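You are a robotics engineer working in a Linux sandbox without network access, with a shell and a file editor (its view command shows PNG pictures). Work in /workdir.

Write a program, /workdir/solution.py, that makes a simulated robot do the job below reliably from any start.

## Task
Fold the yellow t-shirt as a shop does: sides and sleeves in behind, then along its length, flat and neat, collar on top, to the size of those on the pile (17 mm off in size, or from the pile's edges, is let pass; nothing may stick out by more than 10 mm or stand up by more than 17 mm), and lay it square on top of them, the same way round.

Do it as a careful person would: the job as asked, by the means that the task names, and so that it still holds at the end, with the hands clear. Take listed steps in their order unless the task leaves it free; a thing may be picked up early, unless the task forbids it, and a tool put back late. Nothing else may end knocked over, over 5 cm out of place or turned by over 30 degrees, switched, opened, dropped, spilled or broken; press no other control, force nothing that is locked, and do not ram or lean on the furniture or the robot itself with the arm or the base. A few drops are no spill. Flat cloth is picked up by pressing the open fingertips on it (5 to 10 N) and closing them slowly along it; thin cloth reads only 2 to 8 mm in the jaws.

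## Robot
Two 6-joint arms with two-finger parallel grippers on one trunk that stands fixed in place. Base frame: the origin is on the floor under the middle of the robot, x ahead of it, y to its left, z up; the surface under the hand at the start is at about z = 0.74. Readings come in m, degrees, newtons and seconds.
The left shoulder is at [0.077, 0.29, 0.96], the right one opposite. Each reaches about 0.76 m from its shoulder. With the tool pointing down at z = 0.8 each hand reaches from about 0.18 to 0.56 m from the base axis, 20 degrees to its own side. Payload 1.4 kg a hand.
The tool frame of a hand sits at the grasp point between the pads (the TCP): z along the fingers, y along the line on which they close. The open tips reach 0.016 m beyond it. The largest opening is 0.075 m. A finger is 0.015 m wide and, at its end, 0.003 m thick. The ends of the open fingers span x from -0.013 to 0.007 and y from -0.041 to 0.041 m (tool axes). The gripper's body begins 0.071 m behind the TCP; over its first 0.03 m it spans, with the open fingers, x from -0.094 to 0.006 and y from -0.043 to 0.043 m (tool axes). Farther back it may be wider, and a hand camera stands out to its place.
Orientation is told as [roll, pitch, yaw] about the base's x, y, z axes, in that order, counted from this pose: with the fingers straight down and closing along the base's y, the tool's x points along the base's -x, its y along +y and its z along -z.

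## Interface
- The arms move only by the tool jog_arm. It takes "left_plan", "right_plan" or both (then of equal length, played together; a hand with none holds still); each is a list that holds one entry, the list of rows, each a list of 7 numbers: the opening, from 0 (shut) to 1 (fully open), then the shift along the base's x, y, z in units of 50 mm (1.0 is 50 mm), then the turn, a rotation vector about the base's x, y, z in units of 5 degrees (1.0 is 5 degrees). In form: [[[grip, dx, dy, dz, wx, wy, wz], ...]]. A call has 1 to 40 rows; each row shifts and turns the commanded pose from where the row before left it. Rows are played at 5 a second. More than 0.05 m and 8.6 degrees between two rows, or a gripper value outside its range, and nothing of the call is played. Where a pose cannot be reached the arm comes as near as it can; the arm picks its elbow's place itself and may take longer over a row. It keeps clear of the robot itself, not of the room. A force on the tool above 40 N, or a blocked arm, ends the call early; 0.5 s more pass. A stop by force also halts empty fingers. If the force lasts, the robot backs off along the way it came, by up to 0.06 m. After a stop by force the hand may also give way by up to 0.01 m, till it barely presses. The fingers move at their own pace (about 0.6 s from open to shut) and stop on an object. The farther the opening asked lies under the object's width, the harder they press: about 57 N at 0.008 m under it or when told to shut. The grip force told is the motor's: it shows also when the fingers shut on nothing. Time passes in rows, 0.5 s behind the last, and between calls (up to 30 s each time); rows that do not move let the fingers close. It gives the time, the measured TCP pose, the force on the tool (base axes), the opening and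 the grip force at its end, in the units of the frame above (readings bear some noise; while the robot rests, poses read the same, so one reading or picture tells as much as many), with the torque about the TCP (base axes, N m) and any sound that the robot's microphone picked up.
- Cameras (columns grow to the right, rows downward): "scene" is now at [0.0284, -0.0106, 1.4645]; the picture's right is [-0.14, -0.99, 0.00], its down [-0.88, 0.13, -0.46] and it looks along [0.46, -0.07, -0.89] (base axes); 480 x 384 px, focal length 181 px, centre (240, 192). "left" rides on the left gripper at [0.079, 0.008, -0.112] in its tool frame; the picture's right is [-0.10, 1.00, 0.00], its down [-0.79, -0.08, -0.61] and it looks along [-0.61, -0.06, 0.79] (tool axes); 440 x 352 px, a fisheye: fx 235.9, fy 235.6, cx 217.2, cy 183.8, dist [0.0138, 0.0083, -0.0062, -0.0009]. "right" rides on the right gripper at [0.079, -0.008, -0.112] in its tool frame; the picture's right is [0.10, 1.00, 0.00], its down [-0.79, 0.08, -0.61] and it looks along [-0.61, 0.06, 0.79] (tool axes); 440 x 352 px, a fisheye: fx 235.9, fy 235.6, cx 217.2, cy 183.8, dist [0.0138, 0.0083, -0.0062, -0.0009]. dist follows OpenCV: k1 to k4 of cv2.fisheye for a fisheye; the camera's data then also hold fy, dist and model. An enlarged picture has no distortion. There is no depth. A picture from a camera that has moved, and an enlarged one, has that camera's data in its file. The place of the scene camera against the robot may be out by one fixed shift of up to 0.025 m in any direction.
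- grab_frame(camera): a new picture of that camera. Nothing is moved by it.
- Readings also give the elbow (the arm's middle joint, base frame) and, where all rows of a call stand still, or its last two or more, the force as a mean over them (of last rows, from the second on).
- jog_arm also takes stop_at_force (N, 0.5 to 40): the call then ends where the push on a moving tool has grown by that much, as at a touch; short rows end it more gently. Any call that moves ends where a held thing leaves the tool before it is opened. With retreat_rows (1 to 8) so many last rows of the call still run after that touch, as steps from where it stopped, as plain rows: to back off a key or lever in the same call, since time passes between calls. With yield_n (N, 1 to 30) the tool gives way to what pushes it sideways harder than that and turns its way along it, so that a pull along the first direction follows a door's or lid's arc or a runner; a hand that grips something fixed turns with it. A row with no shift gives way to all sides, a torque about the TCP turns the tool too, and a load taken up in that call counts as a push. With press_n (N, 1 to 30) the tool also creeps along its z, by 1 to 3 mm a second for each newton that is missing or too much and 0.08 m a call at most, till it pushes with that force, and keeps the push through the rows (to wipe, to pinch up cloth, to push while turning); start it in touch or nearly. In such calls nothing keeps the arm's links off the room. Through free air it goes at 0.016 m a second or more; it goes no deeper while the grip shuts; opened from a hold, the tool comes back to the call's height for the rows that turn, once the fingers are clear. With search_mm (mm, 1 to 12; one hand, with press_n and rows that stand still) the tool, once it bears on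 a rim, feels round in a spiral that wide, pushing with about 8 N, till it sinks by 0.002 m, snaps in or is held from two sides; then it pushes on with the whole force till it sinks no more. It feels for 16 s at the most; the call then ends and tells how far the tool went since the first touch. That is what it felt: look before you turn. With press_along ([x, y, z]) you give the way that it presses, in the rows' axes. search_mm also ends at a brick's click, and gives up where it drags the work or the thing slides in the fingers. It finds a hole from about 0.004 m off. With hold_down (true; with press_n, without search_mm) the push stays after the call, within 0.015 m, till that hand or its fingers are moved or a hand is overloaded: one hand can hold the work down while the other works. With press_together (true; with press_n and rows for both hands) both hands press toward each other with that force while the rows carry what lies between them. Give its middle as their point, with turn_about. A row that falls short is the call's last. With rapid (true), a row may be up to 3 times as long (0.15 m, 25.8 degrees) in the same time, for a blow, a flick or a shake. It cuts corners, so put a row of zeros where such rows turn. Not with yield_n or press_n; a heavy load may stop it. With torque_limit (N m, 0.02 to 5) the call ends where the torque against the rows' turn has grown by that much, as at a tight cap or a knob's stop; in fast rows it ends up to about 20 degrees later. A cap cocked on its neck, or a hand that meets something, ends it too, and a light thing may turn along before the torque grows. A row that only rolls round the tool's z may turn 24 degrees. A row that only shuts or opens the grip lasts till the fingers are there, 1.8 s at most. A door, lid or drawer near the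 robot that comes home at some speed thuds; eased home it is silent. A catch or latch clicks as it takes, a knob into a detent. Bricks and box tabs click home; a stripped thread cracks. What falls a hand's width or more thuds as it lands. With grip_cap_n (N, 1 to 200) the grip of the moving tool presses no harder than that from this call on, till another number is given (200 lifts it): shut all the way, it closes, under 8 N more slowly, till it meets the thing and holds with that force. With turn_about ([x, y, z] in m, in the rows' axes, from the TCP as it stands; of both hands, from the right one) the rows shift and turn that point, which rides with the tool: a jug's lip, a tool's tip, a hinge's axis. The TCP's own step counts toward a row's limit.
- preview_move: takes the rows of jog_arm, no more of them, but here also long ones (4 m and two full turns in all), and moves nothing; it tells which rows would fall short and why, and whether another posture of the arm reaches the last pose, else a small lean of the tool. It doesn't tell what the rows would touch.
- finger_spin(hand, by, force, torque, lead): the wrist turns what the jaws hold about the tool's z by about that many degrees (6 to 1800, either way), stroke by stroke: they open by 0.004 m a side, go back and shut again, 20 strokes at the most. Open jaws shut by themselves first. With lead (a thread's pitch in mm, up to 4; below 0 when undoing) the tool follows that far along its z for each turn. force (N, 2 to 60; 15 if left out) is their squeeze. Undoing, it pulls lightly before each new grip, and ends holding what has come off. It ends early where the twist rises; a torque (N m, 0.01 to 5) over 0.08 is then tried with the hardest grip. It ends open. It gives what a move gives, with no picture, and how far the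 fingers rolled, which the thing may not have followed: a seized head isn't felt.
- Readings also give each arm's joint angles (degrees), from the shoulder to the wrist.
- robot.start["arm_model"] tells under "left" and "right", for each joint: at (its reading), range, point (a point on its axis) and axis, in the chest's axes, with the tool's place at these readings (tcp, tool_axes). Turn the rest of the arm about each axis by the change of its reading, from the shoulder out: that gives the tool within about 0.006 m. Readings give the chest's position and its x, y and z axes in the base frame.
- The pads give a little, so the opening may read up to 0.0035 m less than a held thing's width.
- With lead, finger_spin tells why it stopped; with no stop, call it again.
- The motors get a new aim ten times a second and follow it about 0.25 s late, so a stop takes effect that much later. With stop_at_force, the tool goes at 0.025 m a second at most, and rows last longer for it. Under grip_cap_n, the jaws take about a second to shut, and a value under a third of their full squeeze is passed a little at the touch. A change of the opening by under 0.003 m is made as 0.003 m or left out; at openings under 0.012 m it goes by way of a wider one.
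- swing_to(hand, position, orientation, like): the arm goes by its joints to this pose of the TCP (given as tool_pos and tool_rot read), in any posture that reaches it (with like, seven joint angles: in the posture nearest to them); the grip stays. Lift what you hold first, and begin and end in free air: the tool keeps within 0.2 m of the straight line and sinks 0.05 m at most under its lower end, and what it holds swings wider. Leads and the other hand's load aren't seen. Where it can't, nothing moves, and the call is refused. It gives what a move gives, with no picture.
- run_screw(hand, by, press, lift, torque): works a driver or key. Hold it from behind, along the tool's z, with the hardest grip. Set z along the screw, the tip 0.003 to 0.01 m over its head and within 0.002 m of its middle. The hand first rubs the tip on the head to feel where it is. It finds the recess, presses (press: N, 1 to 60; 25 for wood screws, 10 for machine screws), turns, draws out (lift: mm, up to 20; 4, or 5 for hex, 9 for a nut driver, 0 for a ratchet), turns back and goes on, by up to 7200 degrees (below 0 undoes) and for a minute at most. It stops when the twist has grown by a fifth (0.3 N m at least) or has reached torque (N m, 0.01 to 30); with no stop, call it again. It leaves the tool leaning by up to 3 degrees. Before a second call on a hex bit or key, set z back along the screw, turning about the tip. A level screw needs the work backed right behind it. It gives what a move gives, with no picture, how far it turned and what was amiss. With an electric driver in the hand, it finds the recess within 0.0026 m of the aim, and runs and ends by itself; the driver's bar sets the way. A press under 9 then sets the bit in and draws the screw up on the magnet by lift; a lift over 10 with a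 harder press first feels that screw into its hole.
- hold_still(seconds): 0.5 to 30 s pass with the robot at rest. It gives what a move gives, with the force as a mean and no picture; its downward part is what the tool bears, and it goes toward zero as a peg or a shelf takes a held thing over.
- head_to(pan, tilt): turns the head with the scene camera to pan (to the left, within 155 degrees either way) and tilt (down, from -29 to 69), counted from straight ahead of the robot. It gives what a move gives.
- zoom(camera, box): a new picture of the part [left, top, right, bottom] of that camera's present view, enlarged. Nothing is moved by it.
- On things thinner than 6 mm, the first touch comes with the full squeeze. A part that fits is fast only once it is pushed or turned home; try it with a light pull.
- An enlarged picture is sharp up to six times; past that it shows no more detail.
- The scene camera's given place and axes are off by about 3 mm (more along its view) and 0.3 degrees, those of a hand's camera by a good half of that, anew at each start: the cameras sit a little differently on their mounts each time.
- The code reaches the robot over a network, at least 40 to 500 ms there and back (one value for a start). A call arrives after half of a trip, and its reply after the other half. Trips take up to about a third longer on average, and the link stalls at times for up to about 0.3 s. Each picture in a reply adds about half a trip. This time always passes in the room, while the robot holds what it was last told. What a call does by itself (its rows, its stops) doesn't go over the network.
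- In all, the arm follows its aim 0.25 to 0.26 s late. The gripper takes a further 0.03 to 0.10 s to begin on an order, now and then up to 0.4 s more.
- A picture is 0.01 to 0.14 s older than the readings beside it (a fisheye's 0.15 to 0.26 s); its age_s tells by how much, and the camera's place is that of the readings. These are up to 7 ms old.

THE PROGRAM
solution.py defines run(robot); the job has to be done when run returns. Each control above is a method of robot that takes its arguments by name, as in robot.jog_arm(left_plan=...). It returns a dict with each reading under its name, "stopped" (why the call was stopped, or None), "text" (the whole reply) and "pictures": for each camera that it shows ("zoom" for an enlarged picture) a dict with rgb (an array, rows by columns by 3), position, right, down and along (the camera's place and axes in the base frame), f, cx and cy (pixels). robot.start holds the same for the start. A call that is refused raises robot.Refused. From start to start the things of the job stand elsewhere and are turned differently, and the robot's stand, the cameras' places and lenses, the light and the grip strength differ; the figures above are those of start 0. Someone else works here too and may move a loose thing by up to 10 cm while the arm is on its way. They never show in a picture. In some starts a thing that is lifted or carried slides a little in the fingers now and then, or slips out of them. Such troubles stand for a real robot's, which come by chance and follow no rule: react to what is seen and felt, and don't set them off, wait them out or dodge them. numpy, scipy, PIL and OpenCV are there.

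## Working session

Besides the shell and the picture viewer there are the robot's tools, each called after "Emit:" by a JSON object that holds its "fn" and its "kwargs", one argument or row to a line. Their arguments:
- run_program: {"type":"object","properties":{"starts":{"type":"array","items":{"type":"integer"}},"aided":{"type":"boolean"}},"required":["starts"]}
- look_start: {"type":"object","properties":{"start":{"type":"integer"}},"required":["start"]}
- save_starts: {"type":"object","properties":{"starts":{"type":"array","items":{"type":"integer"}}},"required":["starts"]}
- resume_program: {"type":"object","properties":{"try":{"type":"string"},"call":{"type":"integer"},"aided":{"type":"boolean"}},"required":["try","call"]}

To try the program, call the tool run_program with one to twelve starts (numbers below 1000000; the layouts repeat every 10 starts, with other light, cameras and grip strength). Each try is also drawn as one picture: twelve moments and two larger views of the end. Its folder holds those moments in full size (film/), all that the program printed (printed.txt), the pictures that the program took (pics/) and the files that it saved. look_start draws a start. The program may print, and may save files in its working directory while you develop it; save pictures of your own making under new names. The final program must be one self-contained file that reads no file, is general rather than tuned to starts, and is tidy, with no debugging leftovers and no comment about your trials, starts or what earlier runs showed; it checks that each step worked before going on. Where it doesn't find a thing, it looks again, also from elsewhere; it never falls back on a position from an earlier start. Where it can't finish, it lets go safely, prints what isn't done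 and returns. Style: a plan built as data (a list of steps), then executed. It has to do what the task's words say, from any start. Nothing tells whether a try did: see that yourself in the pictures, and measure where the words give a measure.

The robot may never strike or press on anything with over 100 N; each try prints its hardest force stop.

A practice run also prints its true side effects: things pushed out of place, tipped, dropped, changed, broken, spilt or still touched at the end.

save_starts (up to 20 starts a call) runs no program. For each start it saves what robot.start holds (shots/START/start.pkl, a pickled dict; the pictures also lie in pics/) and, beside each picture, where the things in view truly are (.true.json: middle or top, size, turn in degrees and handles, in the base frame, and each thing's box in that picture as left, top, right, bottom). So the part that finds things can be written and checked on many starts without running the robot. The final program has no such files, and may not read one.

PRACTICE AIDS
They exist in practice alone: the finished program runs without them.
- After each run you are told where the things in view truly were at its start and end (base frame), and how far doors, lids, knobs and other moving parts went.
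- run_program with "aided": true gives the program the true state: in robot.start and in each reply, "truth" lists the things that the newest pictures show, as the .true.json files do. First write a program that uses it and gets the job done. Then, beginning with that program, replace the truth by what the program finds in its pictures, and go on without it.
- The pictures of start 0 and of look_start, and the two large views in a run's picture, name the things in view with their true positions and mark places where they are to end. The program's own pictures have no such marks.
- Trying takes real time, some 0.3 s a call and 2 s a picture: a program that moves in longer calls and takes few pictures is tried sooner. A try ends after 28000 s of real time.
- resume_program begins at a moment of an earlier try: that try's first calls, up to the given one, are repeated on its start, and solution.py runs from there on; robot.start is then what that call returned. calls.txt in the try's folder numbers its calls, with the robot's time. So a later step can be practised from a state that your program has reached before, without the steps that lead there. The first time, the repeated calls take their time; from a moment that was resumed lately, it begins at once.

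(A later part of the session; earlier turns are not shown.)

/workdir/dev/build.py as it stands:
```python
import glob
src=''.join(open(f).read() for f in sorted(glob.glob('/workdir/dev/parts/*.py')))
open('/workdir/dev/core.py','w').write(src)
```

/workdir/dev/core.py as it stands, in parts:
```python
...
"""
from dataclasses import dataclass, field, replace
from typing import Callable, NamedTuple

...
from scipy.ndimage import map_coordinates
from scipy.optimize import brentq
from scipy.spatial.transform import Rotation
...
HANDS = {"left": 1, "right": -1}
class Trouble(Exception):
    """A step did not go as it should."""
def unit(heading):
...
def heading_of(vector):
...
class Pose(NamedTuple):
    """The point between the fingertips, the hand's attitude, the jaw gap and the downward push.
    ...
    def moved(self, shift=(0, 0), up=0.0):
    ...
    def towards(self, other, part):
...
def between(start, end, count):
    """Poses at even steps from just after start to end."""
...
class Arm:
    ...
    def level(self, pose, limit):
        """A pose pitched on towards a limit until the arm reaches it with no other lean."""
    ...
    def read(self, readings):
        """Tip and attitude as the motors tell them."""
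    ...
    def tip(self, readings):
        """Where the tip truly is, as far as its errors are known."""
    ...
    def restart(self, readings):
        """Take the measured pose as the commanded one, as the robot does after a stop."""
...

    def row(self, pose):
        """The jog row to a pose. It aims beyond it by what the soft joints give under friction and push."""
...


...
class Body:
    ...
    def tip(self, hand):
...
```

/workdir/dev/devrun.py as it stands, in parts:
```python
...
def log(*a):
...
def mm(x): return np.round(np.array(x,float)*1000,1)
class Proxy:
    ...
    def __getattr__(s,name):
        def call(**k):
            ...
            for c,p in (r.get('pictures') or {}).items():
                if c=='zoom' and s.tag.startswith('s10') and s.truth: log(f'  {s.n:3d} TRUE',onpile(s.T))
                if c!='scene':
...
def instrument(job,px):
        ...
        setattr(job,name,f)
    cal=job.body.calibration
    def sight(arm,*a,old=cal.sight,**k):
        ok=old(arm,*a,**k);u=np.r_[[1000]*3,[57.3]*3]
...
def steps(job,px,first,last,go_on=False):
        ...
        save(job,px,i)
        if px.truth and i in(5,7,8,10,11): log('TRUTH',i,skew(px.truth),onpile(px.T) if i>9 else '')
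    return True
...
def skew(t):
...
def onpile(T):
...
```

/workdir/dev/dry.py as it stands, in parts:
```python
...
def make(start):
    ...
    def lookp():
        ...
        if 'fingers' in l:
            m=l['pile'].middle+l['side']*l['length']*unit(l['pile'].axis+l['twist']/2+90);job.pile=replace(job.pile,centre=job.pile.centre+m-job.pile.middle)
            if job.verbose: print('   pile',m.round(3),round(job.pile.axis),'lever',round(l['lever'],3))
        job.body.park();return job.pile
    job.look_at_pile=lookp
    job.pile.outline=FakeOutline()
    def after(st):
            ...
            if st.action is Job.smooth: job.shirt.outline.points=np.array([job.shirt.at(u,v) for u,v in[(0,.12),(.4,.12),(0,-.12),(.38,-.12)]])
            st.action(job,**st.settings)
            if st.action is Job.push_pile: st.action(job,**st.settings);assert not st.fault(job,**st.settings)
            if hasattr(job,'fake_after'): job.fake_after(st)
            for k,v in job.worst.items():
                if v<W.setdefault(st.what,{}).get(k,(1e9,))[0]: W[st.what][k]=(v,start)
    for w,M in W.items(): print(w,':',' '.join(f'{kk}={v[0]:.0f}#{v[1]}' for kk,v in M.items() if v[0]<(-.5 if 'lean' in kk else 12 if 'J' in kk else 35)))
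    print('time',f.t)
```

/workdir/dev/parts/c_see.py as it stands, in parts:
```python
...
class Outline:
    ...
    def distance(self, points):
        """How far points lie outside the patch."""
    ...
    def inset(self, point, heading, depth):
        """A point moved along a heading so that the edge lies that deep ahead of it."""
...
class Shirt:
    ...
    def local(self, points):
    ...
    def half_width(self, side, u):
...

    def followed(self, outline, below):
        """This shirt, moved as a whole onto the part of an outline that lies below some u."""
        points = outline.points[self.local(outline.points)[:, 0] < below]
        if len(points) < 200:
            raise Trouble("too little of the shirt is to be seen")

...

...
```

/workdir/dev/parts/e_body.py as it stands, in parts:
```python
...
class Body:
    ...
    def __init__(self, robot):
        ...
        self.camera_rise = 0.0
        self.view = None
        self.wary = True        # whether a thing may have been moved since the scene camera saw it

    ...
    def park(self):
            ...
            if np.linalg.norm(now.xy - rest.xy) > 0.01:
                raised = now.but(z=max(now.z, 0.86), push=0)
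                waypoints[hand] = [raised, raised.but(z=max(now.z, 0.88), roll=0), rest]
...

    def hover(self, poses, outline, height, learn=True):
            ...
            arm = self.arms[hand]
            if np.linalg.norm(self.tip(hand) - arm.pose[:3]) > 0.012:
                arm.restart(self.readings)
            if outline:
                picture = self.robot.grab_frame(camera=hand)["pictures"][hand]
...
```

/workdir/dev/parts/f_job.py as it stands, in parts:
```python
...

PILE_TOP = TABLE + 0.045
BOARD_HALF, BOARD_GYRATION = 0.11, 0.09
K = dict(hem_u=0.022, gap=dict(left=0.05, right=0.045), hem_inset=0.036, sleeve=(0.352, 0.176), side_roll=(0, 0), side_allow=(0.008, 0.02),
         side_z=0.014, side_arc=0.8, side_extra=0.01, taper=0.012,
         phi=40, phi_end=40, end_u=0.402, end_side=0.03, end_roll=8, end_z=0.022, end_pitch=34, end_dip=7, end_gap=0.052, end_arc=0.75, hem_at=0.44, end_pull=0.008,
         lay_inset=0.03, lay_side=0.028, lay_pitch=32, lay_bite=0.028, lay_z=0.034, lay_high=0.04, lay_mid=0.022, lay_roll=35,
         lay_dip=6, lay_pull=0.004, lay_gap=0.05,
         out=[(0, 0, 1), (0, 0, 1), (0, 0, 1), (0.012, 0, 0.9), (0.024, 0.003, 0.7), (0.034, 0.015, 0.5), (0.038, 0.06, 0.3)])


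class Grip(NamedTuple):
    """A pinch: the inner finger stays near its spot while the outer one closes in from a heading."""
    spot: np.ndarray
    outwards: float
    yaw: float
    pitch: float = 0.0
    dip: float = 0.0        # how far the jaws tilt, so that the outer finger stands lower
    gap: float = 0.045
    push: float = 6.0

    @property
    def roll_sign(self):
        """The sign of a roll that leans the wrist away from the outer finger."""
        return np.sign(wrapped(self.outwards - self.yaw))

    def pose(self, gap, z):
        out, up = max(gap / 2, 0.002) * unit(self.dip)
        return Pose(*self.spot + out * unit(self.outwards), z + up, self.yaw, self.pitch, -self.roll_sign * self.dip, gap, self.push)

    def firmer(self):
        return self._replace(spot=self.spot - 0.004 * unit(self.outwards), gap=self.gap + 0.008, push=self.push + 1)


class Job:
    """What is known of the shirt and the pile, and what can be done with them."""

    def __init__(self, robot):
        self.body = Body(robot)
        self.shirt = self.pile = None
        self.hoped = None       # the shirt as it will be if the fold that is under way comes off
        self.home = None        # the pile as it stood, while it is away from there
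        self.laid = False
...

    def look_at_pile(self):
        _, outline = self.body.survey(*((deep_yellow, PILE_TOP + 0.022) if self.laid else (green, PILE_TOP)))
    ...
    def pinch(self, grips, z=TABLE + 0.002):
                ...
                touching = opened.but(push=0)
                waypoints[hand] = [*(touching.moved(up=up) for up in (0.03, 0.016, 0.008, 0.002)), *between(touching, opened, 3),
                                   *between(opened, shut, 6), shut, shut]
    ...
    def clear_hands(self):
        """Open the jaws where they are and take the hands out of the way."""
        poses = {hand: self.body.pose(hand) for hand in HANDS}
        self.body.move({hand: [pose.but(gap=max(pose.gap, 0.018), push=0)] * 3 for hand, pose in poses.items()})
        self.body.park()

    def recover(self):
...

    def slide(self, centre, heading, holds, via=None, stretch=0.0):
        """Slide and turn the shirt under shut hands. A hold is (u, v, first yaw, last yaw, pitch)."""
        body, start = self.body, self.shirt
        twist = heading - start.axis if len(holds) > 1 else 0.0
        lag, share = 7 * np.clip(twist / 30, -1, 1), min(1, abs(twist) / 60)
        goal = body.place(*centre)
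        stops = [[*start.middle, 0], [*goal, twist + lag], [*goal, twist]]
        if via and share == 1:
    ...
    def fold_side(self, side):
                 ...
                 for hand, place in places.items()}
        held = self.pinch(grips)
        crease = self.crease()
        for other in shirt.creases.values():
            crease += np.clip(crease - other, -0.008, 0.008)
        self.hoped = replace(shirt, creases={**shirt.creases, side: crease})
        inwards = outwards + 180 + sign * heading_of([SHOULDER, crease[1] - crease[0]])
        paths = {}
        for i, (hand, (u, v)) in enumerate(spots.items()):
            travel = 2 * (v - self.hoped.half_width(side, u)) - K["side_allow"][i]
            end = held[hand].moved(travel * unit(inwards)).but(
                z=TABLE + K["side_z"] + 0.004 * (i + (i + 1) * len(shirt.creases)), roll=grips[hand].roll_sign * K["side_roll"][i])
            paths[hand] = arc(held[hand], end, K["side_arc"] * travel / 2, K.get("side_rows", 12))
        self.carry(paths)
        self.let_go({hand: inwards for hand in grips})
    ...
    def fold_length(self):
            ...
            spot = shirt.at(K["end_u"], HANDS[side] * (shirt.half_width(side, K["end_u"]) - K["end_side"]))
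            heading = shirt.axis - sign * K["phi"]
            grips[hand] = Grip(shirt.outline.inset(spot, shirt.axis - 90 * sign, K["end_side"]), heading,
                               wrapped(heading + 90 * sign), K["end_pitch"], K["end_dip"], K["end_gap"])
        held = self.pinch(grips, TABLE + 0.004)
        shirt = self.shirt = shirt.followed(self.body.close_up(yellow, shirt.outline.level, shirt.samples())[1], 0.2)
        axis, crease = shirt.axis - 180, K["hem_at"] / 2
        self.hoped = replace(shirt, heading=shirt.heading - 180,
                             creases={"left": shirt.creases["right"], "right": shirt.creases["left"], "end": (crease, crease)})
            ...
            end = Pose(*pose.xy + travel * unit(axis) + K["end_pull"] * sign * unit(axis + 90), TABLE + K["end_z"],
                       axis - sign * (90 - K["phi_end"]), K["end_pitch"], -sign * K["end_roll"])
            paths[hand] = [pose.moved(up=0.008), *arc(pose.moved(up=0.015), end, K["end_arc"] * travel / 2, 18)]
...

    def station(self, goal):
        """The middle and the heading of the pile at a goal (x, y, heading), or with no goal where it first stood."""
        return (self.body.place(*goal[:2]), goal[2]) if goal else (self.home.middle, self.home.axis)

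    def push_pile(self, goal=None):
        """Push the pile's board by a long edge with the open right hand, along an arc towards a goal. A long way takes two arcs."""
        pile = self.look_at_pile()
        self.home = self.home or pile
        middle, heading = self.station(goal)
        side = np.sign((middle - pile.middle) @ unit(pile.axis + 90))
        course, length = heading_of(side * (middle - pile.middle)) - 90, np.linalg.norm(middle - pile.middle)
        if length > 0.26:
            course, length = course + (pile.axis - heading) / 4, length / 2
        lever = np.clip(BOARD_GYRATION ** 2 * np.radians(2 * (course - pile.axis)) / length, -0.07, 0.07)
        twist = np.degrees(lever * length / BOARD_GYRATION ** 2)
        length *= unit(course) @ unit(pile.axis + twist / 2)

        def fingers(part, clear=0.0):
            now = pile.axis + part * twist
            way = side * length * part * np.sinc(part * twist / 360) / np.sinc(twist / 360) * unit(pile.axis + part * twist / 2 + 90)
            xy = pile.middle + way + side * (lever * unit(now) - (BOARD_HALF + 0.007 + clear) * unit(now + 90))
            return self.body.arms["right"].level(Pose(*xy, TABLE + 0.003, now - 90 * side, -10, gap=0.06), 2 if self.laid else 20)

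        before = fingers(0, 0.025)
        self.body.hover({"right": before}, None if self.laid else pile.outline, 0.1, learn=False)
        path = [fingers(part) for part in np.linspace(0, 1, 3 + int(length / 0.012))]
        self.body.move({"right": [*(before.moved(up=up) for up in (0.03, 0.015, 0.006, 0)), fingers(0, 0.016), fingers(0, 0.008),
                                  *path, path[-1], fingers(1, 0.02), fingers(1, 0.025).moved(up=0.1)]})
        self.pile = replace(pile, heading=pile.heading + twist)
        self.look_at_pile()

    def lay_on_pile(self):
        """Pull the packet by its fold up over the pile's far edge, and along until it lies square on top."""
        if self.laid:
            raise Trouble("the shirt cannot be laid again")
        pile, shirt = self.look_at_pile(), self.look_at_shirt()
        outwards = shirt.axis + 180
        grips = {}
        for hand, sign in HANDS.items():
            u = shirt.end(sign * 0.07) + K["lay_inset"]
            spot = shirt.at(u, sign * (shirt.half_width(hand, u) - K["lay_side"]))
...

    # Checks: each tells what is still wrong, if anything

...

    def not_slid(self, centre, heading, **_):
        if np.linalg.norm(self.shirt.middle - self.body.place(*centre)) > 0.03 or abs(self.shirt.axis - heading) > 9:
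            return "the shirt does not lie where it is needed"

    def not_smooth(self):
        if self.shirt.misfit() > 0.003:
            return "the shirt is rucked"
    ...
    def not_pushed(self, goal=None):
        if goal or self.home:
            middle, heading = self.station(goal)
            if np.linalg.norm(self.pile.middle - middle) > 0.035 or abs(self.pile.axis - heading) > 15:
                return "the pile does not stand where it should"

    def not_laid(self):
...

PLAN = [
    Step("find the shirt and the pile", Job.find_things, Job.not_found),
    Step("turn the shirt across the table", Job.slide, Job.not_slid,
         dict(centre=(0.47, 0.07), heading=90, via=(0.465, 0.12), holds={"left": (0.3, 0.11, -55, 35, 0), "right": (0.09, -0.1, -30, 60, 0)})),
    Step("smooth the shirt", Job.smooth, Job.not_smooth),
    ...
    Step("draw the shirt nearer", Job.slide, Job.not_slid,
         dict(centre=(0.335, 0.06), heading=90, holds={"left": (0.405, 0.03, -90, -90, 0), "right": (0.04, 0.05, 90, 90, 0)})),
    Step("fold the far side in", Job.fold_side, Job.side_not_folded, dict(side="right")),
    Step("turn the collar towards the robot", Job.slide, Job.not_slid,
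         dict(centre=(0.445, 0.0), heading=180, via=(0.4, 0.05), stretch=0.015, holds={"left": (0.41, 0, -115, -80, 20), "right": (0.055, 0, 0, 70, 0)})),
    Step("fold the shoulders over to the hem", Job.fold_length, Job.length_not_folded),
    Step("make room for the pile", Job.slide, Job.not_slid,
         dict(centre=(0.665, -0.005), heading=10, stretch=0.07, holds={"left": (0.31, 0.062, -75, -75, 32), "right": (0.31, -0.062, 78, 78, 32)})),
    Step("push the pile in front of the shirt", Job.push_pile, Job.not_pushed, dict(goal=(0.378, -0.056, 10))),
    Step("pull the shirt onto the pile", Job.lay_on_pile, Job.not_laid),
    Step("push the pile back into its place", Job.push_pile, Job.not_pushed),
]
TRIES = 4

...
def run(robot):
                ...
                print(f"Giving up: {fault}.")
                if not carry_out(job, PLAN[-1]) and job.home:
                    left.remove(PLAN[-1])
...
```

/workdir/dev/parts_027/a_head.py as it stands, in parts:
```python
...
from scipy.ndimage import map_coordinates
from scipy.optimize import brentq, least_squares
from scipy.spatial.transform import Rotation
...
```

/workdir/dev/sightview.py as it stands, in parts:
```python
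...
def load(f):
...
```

View /workdir/dev/m.png

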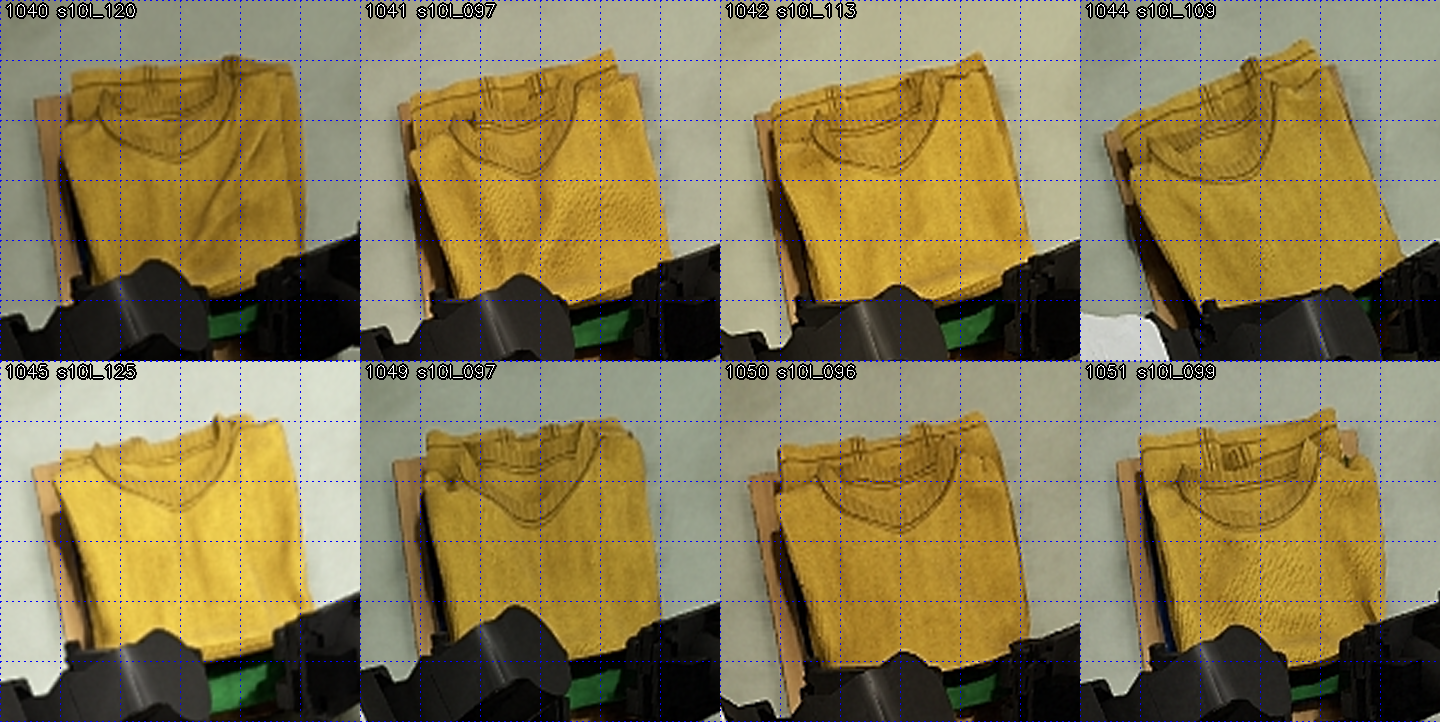

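```bash
cd /workdir; for n in 1041 1042 1044 1045 1049 1050 1051; do echo $n; grep -h "TRUTH 1\|TRUE" runs/034_start$n/log.txt | sed 's/yellow=.*//; s/hemspread.*green/green/' | awk '{printf "%s | ", $0}'; echo; done; grep -A22 "## 10" runs/034_start1045/log.txt | cut -c1-200
```

```text
1041
   86 TRUE green=[386. -67.] h=9 blue=[13, 9]  |    88 TRUE green=[386. -67.] h=9 blue=[13, 9]  |    97 TRUE green=[382. -68.] h=9 blue=[17, 10]  |   101 TRUE green=[381. -68.] h=9 blue=[18, 9]  | TRUTH 10 green=[381. -68.] h=9 blue=[18, 9]  | TRUTH 11 green=[ 418. -358.] h=9 blue=[16, 10]  | 
1042
  103 TRUE green=[374. -67.] h=11 blue=[13, 10]  |   105 TRUE green=[374. -67.] h=11 blue=[13, 10]  |   113 TRUE green=[371. -68.] h=11 blue=[16, 10]  |   117 TRUE green=[371. -68.] h=11 blue=[16, 10]  | TRUTH 10 green=[371. -68.] h=11 blue=[16, 10]  | TRUTH 11 green=[ 482. -437.] h=16 blue=[15, 9]  | 
1044
   85 TRUE green=[394. -69.] h=17 blue=[12, 8]  |    87 TRUE green=[394. -69.] h=17 blue=[12, 8]  |    94 TRUE green=[394. -69.] h=17 blue=[12, 8]  |    97 TRUE green=[394. -69.] h=17 blue=[12, 8]  |   100 TRUE green=[394. -69.] h=17 blue=[12, 8]  |   103 TRUE green=[394. -69.] h=17 blue=[12, 8]  |   106 TRUE green=[394. -69.] h=17 blue=[12, 8]  |   109 TRUE green=[394. -69.] h=17 blue=[12, 8]  |   113 TRUE green=[394. -69.] h=17 blue=[12, 8]  | TRUTH 10 green=[394. -69.] h=17 blue=[12, 8]  | TRUTH 11 green=[ 449. -398.] h=-13 blue=[10, 2]  | 
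1045
  114 TRUE green=[377. -63.] h=12 blue=[13, 10]  |   116 TRUE green=[377. -63.] h=12 blue=[13, 10]  |   125 TRUE green=[366. -65.] h=12 blue=[22, 10]  |   129 TRUE green=[366. -65.] h=12 blue=[22, 10]  | TRUTH 10 green=[366. -65.] h=12 blue=[22, 10]  | TRUTH 11 green=[ 411. -379.] h=2 blue=[20, 4]  | 
1049
   86 TRUE green=[391. -67.] h=9 blue=[13, 9]  |    88 TRUE green=[391. -67.] h=9 blue=[13, 9]  |    97 TRUE green=[384. -68.] h=9 blue=[19, 9]  |   101 TRUE green=[384. -68.] h=9 blue=[19, 9]  | TRUTH 10 green=[384. -68.] h=9 blue=[19, 9]  | TRUTH 11 green=[ 495. -446.] h=28 blue=[13, 2]  | 
1050
   85 TRUE green=[384. -63.] h=11 blue=[13, 10]  |    87 TRUE green=[384. -63.] h=11 blue=[13, 10]  |    96 TRUE green=[380. -64.] h=11 blue=[17, 10]  |   100 TRUE green=[380. -64.] h=11 blue=[17, 10]  | TRUTH 10 green=[380. -64.] h=11 blue=[17, 10]  | TRUTH 11 green=[ 466. -424.] h=15 blue=[17, 9]  | 
1051
   88 TRUE green=[386. -65.] h=9 blue=[13, 9]  |    90 TRUE green=[386. -65.] h=9 blue=[13, 9]  |    99 TRUE green=[386. -65.] h=9 blue=[13, 9]  |   103 TRUE green=[386. -65.] h=9 blue=[13, 9]  | TRUTH 10 green=[386. -65.] h=9 blue=[13, 9]  | TRUTH 11 green=[ 428. -363.] h=13 blue=[14, 10]  | 
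## 10 pull the shirt onto the pile
  114 TRUE green=[377. -63.] h=12 blue=[13, 10] yellow=[280, -1] box=[[192, 96], [183, -91], [383, -90], [392, 83]] hem=[[387, 17], [375, -25]] neck=[380, 0] top=0.775
  114 pile m=[383.6 -55.6] h=13.0 ax=12.7 left=[76.3 89.2] right=[75.  93.1] end=[232.2 226.5] W=176 L=223 res=1.3 out=3.7 in=-7.2 top 0.775
  116 TRUE green=[377. -63.] h=12 blue=[13, 10] yellow=[280, -1] box=[[192, 96], [183, -91], [383, -90], [392, 83]] hem=[[387, 17], [375, -25]] neck=[380, 0] top=0.775
  116 shirt m=[665.8   0.3] h=9.3 ax=10.9 left=[77.1 82.6] right=[117.3  97.7] end=[230.9 235.6] W=183 L=219 res=1.9 out=12.9 in=-8.9 top 0.775
  117 hover      t=269 w=970 l p=[552  47 841] o=[-79  32   6] err=[-0.4  1.9 -1.1] F=[-0.3  0.4  1.7] op=49.6 gf=0
  117 hover      t=269 w=970 r p=[576 -85 841] o=[101  32  -6] err=[ 4.6  1.9 -2.7] F=[-6.9 -2.4  0.2] op=50.0 gf=0
  118 sight l True [1.  9.4] innov [-5.3 -1.6  5.8 -0.4 -0.5  0.4] sd [1.3 1.4 1.8 0.6 0.5 0.5]
  119 sight r True [0.8 2.9] innov [-1.9  1.8  3.6  0.4  0.   0.2] sd [1.5 1.4 1.9 0.7 0.5 0.5]
  120 pinch      t=274 w=1010 l p=[574  52 744] o=[-79  32   6] err=[ 2.5 -5.  11.3] F=[-8.1  1.6  9.7] op=7.1 gf=15
  120 pinch      t=274 w=1010 r p=[599 -81 744] o=[101  32  -6] err=[ 4.6  4.9 11.5] F=[-12.5  -2.9  10.6] op=8.2 gf=12
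  121 lay_on_pil t=281 w=1078 l p=[290  -9 819] o=[-77  32  35] err=[ 1.2  0.2 -0.3] F=[0.6 0.2 4. ] op=6.5 gf=10
  121 lay_on_pil t=281 w=1078 r p=[ 319 -139  819] o=[103  32 -35] err=[0.4 3.  0.8] F=[ 5.8  0.  -0.9] op=7.1 gf=7
  125 TRUE green=[366. -65.] h=12 blue=[22, 10] yellow=[15, 1] box=[[-69, 97], [-77, -88], [129, -81], [130, 88]] hem=[[125, 22], [117, -18]] neck=[111, 4] top=0.83
  126 let_go     t=288 w=1158 l p=[253 -17 879] o=[-77  32  10] err=[ 0.8  0.8 -0.2] F=[-1.1 -0.4 -2.5] op=17.3 gf=0
  126 let_go     t=288 w=1158 r p=[ 282 -147  879] o=[103  32 -10] err=[-0.6  1.7 -1.4] F=[ 2.9  1.4 -2.9] op=18.0 gf=0
  129 TRUE green=[366. -65.] h=12 blue=[22, 10] yellow=[15, 1] box=[[-80, 95], [-82, -91], [128, -80], [130, 88]] hem=[[125, 22], [118, -19]] neck=[111, 4] top=0.825
  129 shirt m=[394.5 -54.8] h=11.0 ax=11.2 left=[84.1 95.6] right=[87.8 97.2] end=[238.7 239.1] W=189 L=213 res=1.8 out=10.0 in=-10.6 top 0.825
== state 10 saved at call 129
TRUTH 10 hemspread=42 neck-hem lateral=-0 along=-10 sides=[210. 186. 210. 168.] top=0.825 green=[366. -65.] h=12 blue=[22, 10] yellow=[15, 1] box=[[-80, 95], [-82, -91], [128, -80], [130, 88]] hem=[[1
  130 run        t=298 w=1172 l p=[355  71 860] o=[-77  20   0] err=[-0.5  1.9 -1.3] F=[-4.3  2.9 -0.8] op=70.4 gf=0
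  130 run        t=298 w=1172 r p=[ 412 -182  860] o=[103  20   0] err=[-0.4  1.4 -3.8] F=[-4.9 -1.9 -0.9] op=70.0 gf=0
## 11 push the pile back into its place
```

```bash
cd /workdir; cp -r dev/parts dev/parts_034; python - <<'E'
import re
def sub(f,a,b,n=1):
    s=open(f).read();assert s.count(a)>=1,(f,a);s=s.replace(a,b) if n==0 else s.replace(a,b,n);open(f,'w').write(s)
H,B,S,C,Y,J=[f'dev/parts/{x}.py' for x in 'a_head b_arm c_see d_cal e_body f_job'.split()]
sub(H,'from dataclasses import dataclass, field, replace\n','from contextlib import suppress\nfrom dataclasses import dataclass, field, replace\nfrom itertools import product\n')
sub(H,'import brentq','import brentq, least_squares')
sub(B,'''    def row(self, pose):''','''    def trim(self, readings):
        """Allow for what the resting hand stands off its pose by more than friction explains."""
        error = self.tip(readings) - self.pose[:3]
        self.told = self.told[0] + error - error.clip(-0.002, 0.002), self.told[1]

    def row(self, pose):''')
sub(Y,'''            if np.linalg.norm(self.tip(hand) - arm.pose[:3]) > 0.012:
                arm.restart(self.readings)
''','''            arm.trim(self.readings)
''')
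sub(Y,"raised = now.but(z=max(now.z, 0.86), push=0)","raised = now.but(x=max(now.x, 0.26), z=max(now.z, 0.86), push=0)")
sub(Y,"        self.view = None\n","        self.view = self.wide = None    # where the head was last turned, and the whole picture from there\n")
sub(S,'''    def followed(self, outline, below):
        """This shirt, moved as a whole onto the part of an outline that lies below some u."""
        points = outline.points[self.local(outline.points)[:, 0] < below]
''','''    def followed(self, outline, heading):
        """This shirt, moved as a whole onto the half of an outline that lies towards a heading."""
        points = outline.points[(outline.points - self.middle) @ unit(heading) > 0.025]
''')
s=open(J).read()
a=s.index('PILE_TOP = ');b=s.index('class Grip')
s=s[:a]+'''PILE_TOP = TABLE + 0.045
BOARD_HALF = 0.11
BOARD_LEEWAY = np.array([0.025, 0.025, 12])     # how near to a goal (x, y, heading) the board has to come
TIGHTEST_BEND = 3.7                             # radians a metre, for the board pushed by one hand
K = dict(hem_u=0.022, gap=dict(left=0.05, right=0.045), hem_inset=0.036, sleeve=(0.352, 0.176), side_allow=(-0.0036, 0.016),
         side_z=0.018, side_arc=0.8, side_extra=0.014, taper=0.02,
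         phi=40, end_u=0.402, end_side=0.03, end_roll=8, end_z=0.022, end_pitch=34, end_dip=7, end_gap=0.052, end_arc=0.75, hem_at=0.4215, end_pull=0.008,
         end_pinch=0.007, end_skew=-1.5,
         lay_inset=0.03, lay_side=0.028, lay_pitch=32, lay_bite=0.02, lay_z=0.038, lay_high=0.036, lay_mid=0.02, lay_roll=32,
         lay_dip=6, lay_pull=0.004, lay_gap=0.05, lay_gain=1.0,
         out=[(0, 0, 1), (0, 0, 1), (0, 0, 1), (0.012, 0, 0.9), (0.024, 0.003, 0.7), (0.034, 0.015, 0.5), (0.038, 0.06, 0.3)])


def pushed(board, way, bend):
    """Where a board (x, y, heading) comes to when it is pushed some way to its left, along an arc."""
    twist = np.degrees(way * bend)
    return board + np.r_[way * np.sinc(twist / 360) * unit(board[2] + twist / 2 + 90), twist]


def first_push(board, goal):
    """The way and the bend of the first of the fewest pushes that bring a board to a goal."""
    def misses(pushes):
        end = board
        for way, bend in pushes.reshape(-1, 2):
            end = pushed(end, way, bend)
        return np.r_[(end - goal) / BOARD_LEEWAY, 1.5 * pushes[::2], 0.04 * pushes[1::2]]

    for count in 1, 2, 3:
        limits = np.tile([0.6, TIGHTEST_BEND], count)
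        guesses = product([(0.1, 0), (-0.1, 0)], repeat=count)
        best = min((least_squares(misses, np.ravel(guess), bounds=(-limits, limits), x_scale=limits) for guess in guesses),
                   key=lambda fit: fit.cost)
        if np.linalg.norm(best.fun[:3]) < 0.75:
            break
    way, bend = best.x[:2]
    return way / 2 if count == 1 and abs(way) > 0.26 else way, bend


'''+s[b:]
open(J,'w').write(s)
sub(J,'''    def look_at_pile(self):''','''    def follow_shirt(self, heading):
        """See by its free half how the shirt has shifted under the hands."""
        _, outline = self.body.close_up(yellow, self.shirt.outline.level, self.shirt.samples())
        self.shirt = self.shirt.followed(outline, heading)
        return self.shirt

    def look_at_pile(self):''')
sub(J,"for up in (0.03, 0.016, 0.008, 0.002))","for up in (0.03, 0.018, 0.011, 0.006, 0.002))")
sub(J,'''        """Open the jaws where they are and take the hands out of the way."""
        poses = {hand: self.body.pose(hand) for hand in HANDS}
        self.body.move({hand: [pose.but(gap=max(pose.gap, 0.018), push=0)] * 3 for hand, pose in poses.items()})
''','''        """Open the jaws where they are and take the hands out of the way."""
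        poses = {hand: self.body.pose(hand).moved((0.004, 0), 0.002) for hand in HANDS}
        with suppress(Trouble):
            self.body.move({hand: [pose.but(gap=max(pose.gap, 0.018), push=0)] * 3 for hand, pose in poses.items()})
''')
sub(J,'''    def slide(self, centre, heading, holds, via=None, stretch=0.0):
        """Slide and turn the shirt under shut hands. A hold is (u, v, first yaw, last yaw, pitch)."""
        body, start = self.body, self.shirt
        twist = heading - start.axis if len(holds) > 1 else 0.0
        lag, share = 7 * np.clip(twist / 30, -1, 1), min(1, abs(twist) / 60)
        goal = body.place(*centre)
''','''    def berth(self, goal):
        """The middle and the heading of the shirt at a goal (x, y, heading), or with no goal in line behind the pile."""
        return (self.body.place(*goal[:2]), goal[2]) if goal else (self.pile.middle + 0.287 * unit(self.pile.axis), self.pile.axis)

    def slide(self, holds, goal=None, via=None, stretch=0.0):
        """Slide and turn the shirt under shut hands. A hold is (u, v, first yaw, last yaw, pitch)."""
        body, start = self.body, self.shirt
        goal, heading = self.berth(goal)
        twist = heading - start.axis
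        lag, share = 7 * np.clip(twist / 30, -1, 1), min(1, abs(twist) / 60)
''')
sub(J,'''        held = self.pinch(grips)
        crease = self.crease()
''','''        held = self.pinch(grips)
        shirt, crease = self.follow_shirt(outwards + 180), self.crease()
''')
sub(J,'''        inwards = outwards + 180 + sign * heading_of([SHOULDER, crease[1] - crease[0]])
        paths = {}
        for i, (hand, (u, v)) in enumerate(spots.items()):
            travel = 2 * (v - self.hoped.half_width(side, u)) - K["side_allow"][i]
            end = held[hand].moved(travel * unit(inwards)).but(
                z=TABLE + K["side_z"] + 0.004 * (i + (i + 1) * len(shirt.creases)), roll=grips[hand].roll_sign * K["side_roll"][i])
            paths[hand] = arc(held[hand], end, K["side_arc"] * travel / 2, K.get("side_rows", 12))
''','''        inwards = shirt.heading - sign * (90 - heading_of([SHOULDER, crease[1] - crease[0]]))
        paths = {}
        for i, hand in enumerate(spots):
            u, v = shirt.local(held[hand].xy)
            travel = 2 * (sign * v - self.hoped.half_width(side, u)) - K["side_allow"][i]
            end = held[hand].moved(travel * unit(inwards)).but(z=TABLE + K["side_z"] + 0.004 * (i + (i + 1) * len(shirt.creases)))
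            paths[hand] = arc(held[hand], end, K["side_arc"] * travel / 2, 12)
''')
sub(J,'''        held = self.pinch(grips, TABLE + 0.004)
        shirt = self.shirt = shirt.followed(self.body.close_up(yellow, shirt.outline.level, shirt.samples())[1], 0.2)
        axis, crease = shirt.axis - 180, K["hem_at"] / 2
''','''        held = self.pinch(grips, TABLE + K["end_pinch"])
        shirt = self.follow_shirt(shirt.axis - 180)
        axis, crease = shirt.axis - 180 + K["end_skew"], (shirt.hem + K["hem_at"]) / 2
''')
sub(J,'K["phi_end"]','K["phi"]',0)
s=open(J).read()
a=s.index('    def station(');b=s.index('    # Checks: each')
s=s[:a]+'''    def station(self, goal):
        """The pile's (x, y, heading) at a goal, or with no goal where it first stood."""
        return np.r_[self.body.place(*goal[:2]), goal[2]] if goal else self.home

    def push_pile(self, goal=None):
        """Push the pile's board by a long edge with the open right hand, along an arc towards a goal."""
        pile = self.look_at_pile()
        board = np.r_[pile.middle, pile.axis]
        if self.home is None:
            self.home = board
        way, bend = first_push(board, self.station(goal))
        side = np.sign(way)
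        lever = np.clip(0.0121 * bend + 0.00048 * bend ** 3, -0.065, 0.065)

        def fingers(part, clear=0.0):
            *middle, now = pushed(board, part * way, bend)
            xy = middle + lever * unit(now) - side * (BOARD_HALF + 0.007 + clear) * unit(now + 90)
            return self.body.arms["right"].level(Pose(*xy, TABLE + 0.004, now - 90 * side, -10, gap=0.06), 2 if self.laid else 20)

        before = fingers(0, 0.025)
        self.body.hover({"right": before}, None if self.laid else pile.outline, 0.1, learn=False)
        path = [fingers(part) for part in np.linspace(0, 1, 3 + int(abs(way) / 0.012))]
        self.body.move({"right": [*(before.moved(up=up) for up in (0.03, 0.015, 0.007, 0.003, 0)), fingers(0, 0.016), fingers(0, 0.008),
                                  *path, path[-1], fingers(1, 0.02), fingers(1, 0.025).moved(up=0.1)]})
        self.pile = replace(pile, heading=pile.heading + np.degrees(way * bend))
        self.look_at_pile()

    def drift(self):
        """How far the trailing end of the packet that the hands are pulling lies left of the pile's middle line."""
        pile = self.pile
        reach = np.vstack([pile.samples(), pile.samples() + 0.08 * unit(pile.axis)])
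        _, outline = self.body.close_up(deep_yellow, PILE_TOP + 0.015, reach)
        along, across = np.array([unit(pile.axis), unit(pile.axis + 90)]) @ (outline.points - pile.middle).T
        if outline.area < 0.015:
            return 0.0
        return np.percentile(across[np.abs(along.max() - along - 0.068) < 0.033], [5, 95]).mean()

    def lay_on_pile(self):
        """Pull the packet by its fold up over the pile's far edge, and steer it along until it lies square on top."""
        if self.laid:
            raise Trouble("the shirt cannot be laid again")
        pile, shirt = self.look_at_pile(), self.look_at_shirt()
        outwards = shirt.axis + 180
        grips = {}
        for hand, sign in HANDS.items():
            u = shirt.end(sign * 0.07) + K["lay_inset"]
            spot = shirt.at(u, sign * (shirt.half_width(hand, u) - K["lay_side"]))
            spot = shirt.outline.inset(shirt.outline.inset(spot, outwards, K["lay_inset"]), shirt.axis + 90 * sign, K["lay_side"])
            grips[hand] = Grip(spot, outwards, shirt.axis - 90 * sign, K["lay_pitch"], K["lay_dip"], K["lay_gap"])
        held = self.pinch(grips, TABLE + 0.004)

        def holding(hand, short, up, steer=0.0):
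            """A hand's pose while the packet is still short of its place."""
            sign = HANDS[hand]
            across = (held[hand].xy - shirt.middle) @ unit(shirt.axis + 90) + K["lay_pull"] * sign
            xy = pile.middle + (short + K["lay_bite"] - shirt.length / 2) * unit(pile.axis) + across * unit(pile.axis + steer + 90)
            return Pose(*xy, PILE_TOP + K["lay_z"] + up, pile.axis + steer - 90 * sign, K["lay_pitch"], sign * (K["lay_roll"] - 60 * short))

        paths = {}
        for hand, pose in held.items():
            rim = holding(hand, pile.length - K["lay_bite"], K["lay_high"])
            raised = pose.towards(rim, 0.4).but(z=rim.z - 0.02)
            paths[hand] = [pose.moved(up=0.01), *between(pose.moved(up=0.02), raised, 4), *between(raised, rim, 3),
                           *between(rim, holding(hand, 0.07, K["lay_mid"] + 0.004), 12)]
        self.carry(paths)
        self.laid, steer = True, 0.0
        for short, up in (0.03, K["lay_mid"]), (0, 0):
            steer = np.clip(steer - K["lay_gain"] * heading_of([0.14, self.drift()]), -10, 10)
            self.carry({hand: between(self.body.pose(hand), holding(hand, short, up, steer), 5) for hand in HANDS})
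        self.let_go({hand: pile.axis + 180 for hand in HANDS})
        self.look_at_shirt()

'''+s[b:]
open(J,'w').write(s)
sub(J,'''    def not_slid(self, centre, heading, **_):
        if np.linalg.norm(self.shirt.middle - self.body.place(*centre)) > 0.03 or abs(self.shirt.axis - heading) > 9:
''','''    def not_slid(self, goal=None, **_):
        middle, heading = self.berth(goal)
        if np.linalg.norm(self.shirt.middle - middle) > 0.025 or abs(self.shirt.axis - heading) > 8:
''')
sub(J,"self.shirt.misfit() > 0.003:","self.shirt.misfit() > 0.0035:")
sub(J,'''        if goal or self.home:
            middle, heading = self.station(goal)
            if np.linalg.norm(self.pile.middle - middle) > 0.035 or abs(self.pile.axis - heading) > 15:
                return "the pile does not stand where it should"
''','''        station = self.station(goal)
        if station is not None and np.any(np.abs([*self.pile.middle, self.pile.axis] - station) > BOARD_LEEWAY):
            return "the pile does not stand where it should"
''')
sub(J,"# the pile as it stood, while it is away from there","# where the pile stood before it was first pushed")
sub(J,"dict(centre=(0.47, 0.07), heading=90,","dict(goal=(0.47, 0.07, 90),")
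sub(J,"dict(centre=(0.335, 0.06), heading=90,","dict(goal=(0.335, 0.06, 90),")
sub(J,"dict(centre=(0.445, 0.0), heading=180,","dict(goal=(0.455, 0.0, 180),")
sub(J,'''    Step("make room for the pile", Job.slide, Job.not_slid,
         dict(centre=(0.665, -0.005), heading=10, stretch=0.07, holds={"left": (0.31, 0.062, -75, -75, 32), "right": (0.31, -0.062, 78, 78, 32)})),
    Step("push the pile in front of the shirt", Job.push_pile, Job.not_pushed, dict(goal=(0.378, -0.056, 10))),
''','''    Step("make room for the pile", Job.slide, Job.not_slid, dict(goal=(0.675, -0.005, 10), stretch=0.07, holds=PACKET_HOLDS)),
    Step("push the pile in front of the shirt", Job.push_pile, Job.not_pushed, dict(goal=(0.39, -0.056, 10))),
    Step("line the shirt up with the pile", Job.slide, Job.not_slid, dict(stretch=0.07, holds=PACKET_HOLDS)),
''')
sub(J,'PLAN = [','PACKET_HOLDS = {"left": (0.31, 0.062, -75, -75, 32), "right": (0.31, -0.062, 78, 78, 32)}\nPLAN = [')
sub(J,"TRIES = 4","TRIES = 6")
sub(J,"and job.home:","and job.home is not None:")
E
grep -n "lever" dev/parts_034/f_job.py
```

```text
252:        lever = np.clip(BOARD_GYRATION ** 2 * np.radians(2 * (course - pile.axis)) / length, -0.07, 0.07)
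253:        twist = np.degrees(lever * length / BOARD_GYRATION ** 2)
259:            xy = pile.middle + way + side * (lever * unit(now) - (BOARD_HALF + 0.007 + clear) * unit(now + 90))
```

```bash
cd /workdir; grep -n "def first_push\|def drift\|def berth\|def trim\|PACKET_HOLDS =" dev/parts/*.py; python - <<'E'
def sub(f,a,b,n=1):
    s=open(f).read();assert s.count(a)>=1,(f,a);s=s.replace(a,b) if n==0 else s.replace(a,b,n);open(f,'w').write(s)
D='dev/dry.py'
sub(D,"m=l['pile'].middle+l['side']*l['length']*unit(l['pile'].axis+l['twist']/2+90);","m=pushed(l['board'],l['way'],l['bend'])[:2];job.pushes.append((l['board'].copy(),l['way'],l['bend']));")
sub(D,"    job.look_at_pile=lookp\n","    job.look_at_pile=lookp;job.pushes=[];job.drift=lambda:0.0\n")
sub(D,"""            st.action(job,**st.settings)
            if st.action is Job.push_pile: st.action(job,**st.settings);assert not st.fault(job,**st.settings)
""","""            st.action(job,**st.settings)
            if st.action is Job.push_pile:
                for _ in range(5):
                    if st.fault(job,**st.settings): st.action(job,**st.settings)
                gap=min(job.shirt.distance(np.array([pushed(b,w*t,k)[:2]+a*unit(pushed(b,w*t,k)[2])+c*unit(pushed(b,w*t,k)[2]+90) for t in np.linspace(0,1,20) for a in(-.125,.135) for c in (-.105,0,.115)])).min() for b,w,k in job.pushes)
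                print(start,'pushes',[(round(w,2),round(k,1)) for _,w,k in job.pushes],'end',(np.r_[job.pile.middle*1e3,job.pile.axis]-job.station(st.settings.get('goal'))*[1e3,1e3,1]).round(),'gap',round(gap*1e3),st.fault(job,**st.settings));job.pushes=[]
""")
R='dev/devrun.py'
sub(R,"s.tag.startswith('s10')","s.tag.startswith('s11')")
sub(R,"i in(5,7,8,10,11): log('TRUTH',i,skew(px.truth),onpile(px.T) if i>9 else '')","i in(5,7,8,11,12): log('TRUTH',i,skew(px.truth),onpile(px.T) if i>10 else '')")
sub(R,"    cal=job.body.calibration\n","""    def drift(old=job.drift):
        d=old();log(f'  {px.n:3d} drift {d*1000:.1f}');return d
    job.drift=drift
    def follow(h,old=job.follow_shirt):
        a=job.shirt;s=old(h);log(f'  {px.n:3d} follow',mm(s.middle-a.middle),f'{s.heading-a.heading:.1f}','hands',*[mm(s.local(job.body.tip(h)[:2])) for h in HANDS]);return s
    job.follow_shirt=follow
    cal=job.body.calibration
""")
E
time python dev/dry.py 'range(10)' 2>&1 | sed 's/np.float64//g'
```

```text
dev/parts/b_arm.py:153:    def trim(self, readings):
dev/parts/f_job.py:23:def first_push(board, goal):
dev/parts/f_job.py:178:    def berth(self, goal):
dev/parts/f_job.py:305:    def drift(self):
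dev/parts/f_job.py:401:PACKET_HOLDS = {"left": (0.31, 0.062, -75, -75, 32), "right": (0.31, -0.062, 78, 78, 32)}
0 pushes [((0.19), (-0.2)), ((0.19), (-0.2))] end [4. 1. 2.] gap 27 None
0 pushes [((-0.19), (-0.2)), ((-0.19), (-0.2))] end [-0.  0.  0.] gap 30 None
1 pushes [((0.16), (-0.4)), ((0.16), (-0.2))] end [-8. -1. -3.] gap 39 None
1 pushes [((-0.16), (-0.3)), ((-0.16), (-0.3))] end [ 1.  0. -0.] gap 29 None
2 pushes [((0.2), (-0.3)), ((0.2), (-0.4))] end [4. 1. 2.] gap 27 None
2 pushes [((-0.2), (-0.4)), ((-0.2), (-0.4))] end [-0.  0.  0.] gap 29 None
3 pushes [((0.17), (3.7)), ((0.14), (-1.8))] end [ 0. -0.  0.] gap 11 None
3 pushes [((-0.14), (-1.7)), ((-0.17), (3.7))] end [-0.  0.  0.] gap 5 None
4 pushes [((0.18), (3.1)), ((0.17), (-1.5))] end [ 0. -0.  0.] gap 17 None
4 pushes [((-0.17), (-1.5)), ((-0.18), (3.1))] end [-0.  0.  0.] gap 9 None
5 pushes [((0.16), (0.6)), ((0.17), (0.5))] end [5. 1. 2.] gap 26 None
5 pushes [((-0.16), (0.6)), ((-0.17), (0.6))] end [-1.  0.  0.] gap 28 None
6 pushes [((0.19), (3.7)), ((0.18), (-2.6))] end [ 0. -0.  0.] gap 6 None
6 pushes [((-0.18), (-2.6)), ((-0.19), (3.7))] end [-0.  0.  0.] gap -1 None
7 pushes [((-0.14), (-3.7)), ((0.26), (0.4)), ((0.26), (0.4))] end [ 1. -0.  1.] gap 32 None
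7 pushes [((-0.12), (-3.7)), ((-0.15), (3.7)), ((-0.15), (3.7))] end [-4. -3.  5.] gap -8 None
8 pushes [((0.19), (0.3)), ((0.19), (0.4))] end [-6. -1. -2.] gap 37 None
8 pushes [((-0.19), (0.3)), ((-0.19), (0.3))] end [ 1.  0. -0.] gap 29 None
9 pushes [((0.21), (-0.8)), ((0.21), (-0.7))] end [-2. -1. -1.] gap 35 None
9 pushes [((-0.21), (-0.8)), ((-0.21), (-0.8))] end [ 0.  0. -0.] gap 26 None
turn the shirt across the table : rplate=27#5 llean=-30#0 rlean=-23#0
smooth the shirt : rpile=35#1 llean=-15#4 rlean=-24#4
fold the near side in : 
draw the shirt nearer : 
fold the far side in : llean=-2#0
turn the collar towards the robot : lJ6=9#0 rtable=30#0 rlean=-39#0
fold the shoulders over to the hem : lplate=26#0 ltable=25#0 rplate=26#0 rpile=10#3 rtable=33#0 llean=-18#0 rlean=-14#1
make room for the pile : ltable=30#0 rpile=17#1 rtable=21#0 llean=-16#0 rlean=-21#0
push the pile in front of the shirt : rpile=11#9 rJ4=12#1 rlean=-11#6
line the shirt up with the pile : ltable=30#8 rtable=19#5 llean=-16#8 rlean=-22#5
pull the shirt onto the pile : lplate=14#1 lpile=19#4 rplate=33#1 rpile=14#5 rlean=-5#5
push the pile back into its place : rplate=33#7 rpile=19#5 rJ6=6#9 rJ4=12#3 rlean=-11#7
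time 221.90000000000006
real	0m25.631s
user	0m25.381s
sys	0m0.292s
```

```bash
cd /workdir; python - <<'E'
import sys;sys.path.insert(0,'dev')
from core import *
np.set_printoptions(precision=2,suppress=True)
def plan(board,goal,count,w):
    def misses(pushes):
        end = board
        for way, bend in pushes.reshape(-1, 2):
            end = pushed(end, way, bend)
        return np.r_[(end - goal) / BOARD_LEEWAY, w * pushes[::2], 0.04 * pushes[1::2]]
    limits = np.tile([0.6, TIGHTEST_BEND], count)
    for g in product([(0.1, 0), (-0.1, 0)], repeat=count):
        f=least_squares(misses, np.ravel(g), bounds=(-limits, limits), x_scale=limits);print(g,f.x,f.fun[:3],round(f.cost,2))
for w in 1.5,3:
    plan(np.array([.473,-.44,-30]),np.array([.39,-.056,10]),2,w)
    plan(np.array([.41,-.056,18]),np.array([.473,-.44,-30]),2,w)
E
python - <<'E'
import json,glob
for t in json.load(open(glob.glob('/workdir/shots/7/pics/*scene*.true.json')[0]))['things']: print({k:v for k,v in t.items() if k in('name','centre','size','yaw')})
E
```

```text
((0.1, 0), (0.1, 0)) [ 0.32  3.7   0.1  -3.7 ] [0.53 0.4  0.55] 0.52
((0.1, 0), (-0.1, 0)) [ 0.32  3.7   0.1  -3.7 ] [0.53 0.4  0.55] 0.52
((-0.1, 0), (0.1, 0)) [-0.14 -3.7   0.52  0.39] [ 0.04 -0.03  0.07] 0.34
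((-0.1, 0), (-0.1, 0)) [ 0.32  3.7   0.1  -3.7 ] [0.53 0.4  0.55] 0.52
((0.1, 0), (0.1, 0)) [-0.12 -2.26 -0.29  3.7 ] [-0.04 -0.01  0.11] 0.13
((0.1, 0), (-0.1, 0)) [-0.12 -2.26 -0.29  3.7 ] [-0.04 -0.01  0.11] 0.13
((-0.1, 0), (0.1, 0)) [-0.12 -2.26 -0.29  3.7 ] [-0.04 -0.01  0.11] 0.13
((-0.1, 0), (-0.1, 0)) [-0.12 -2.26 -0.29  3.7 ] [-0.04 -0.01  0.11] 0.13
((0.1, 0), (0.1, 0)) [ 0.32  3.7   0.1  -3.7 ] [0.57 0.39 0.53] 0.91
((0.1, 0), (-0.1, 0)) [ 0.32  3.7   0.1  -3.7 ] [0.57 0.39 0.53] 0.91
((-0.1, 0), (0.1, 0)) [-0.13 -3.7   0.51  0.56] [ 0.14 -0.1   0.26] 1.28
((-0.1, 0), (-0.1, 0)) [ 0.32  3.7   0.1  -3.7 ] [0.57 0.39 0.53] 0.91
((0.1, 0), (0.1, 0)) [-0.14 -1.37 -0.27  3.7 ] [-0.09 -0.01  0.24] 0.45
((0.1, 0), (-0.1, 0)) [-0.14 -1.37 -0.27  3.7 ] [-0.09 -0.01  0.24] 0.45
((-0.1, 0), (0.1, 0)) [-0.14 -1.37 -0.27  3.7 ] [-0.09 -0.01  0.24] 0.45
((-0.1, 0), (-0.1, 0)) [-0.14 -1.37 -0.27  3.7 ] [-0.09 -0.01  0.24] 0.45
{'name': 'yellow t-shirt', 'centre': [0.481, 0.055, 0.742]}
{'name': 'folded green t-shirt', 'centre': [0.473, -0.44, 0.78], 'size': [0.189, 0.229, 0.021], 'yaw': -120.0}
{'name': 'folded blue t-shirt', 'centre': [0.482, -0.436, 0.759], 'size': [0.189, 0.229, 0.021], 'yaw': -122.0}
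{'name': 'linen board', 'centre': [0.48, -0.438, 0.744], 'size': [0.22, 0.26, 0.009], 'yaw': -121.0}
```

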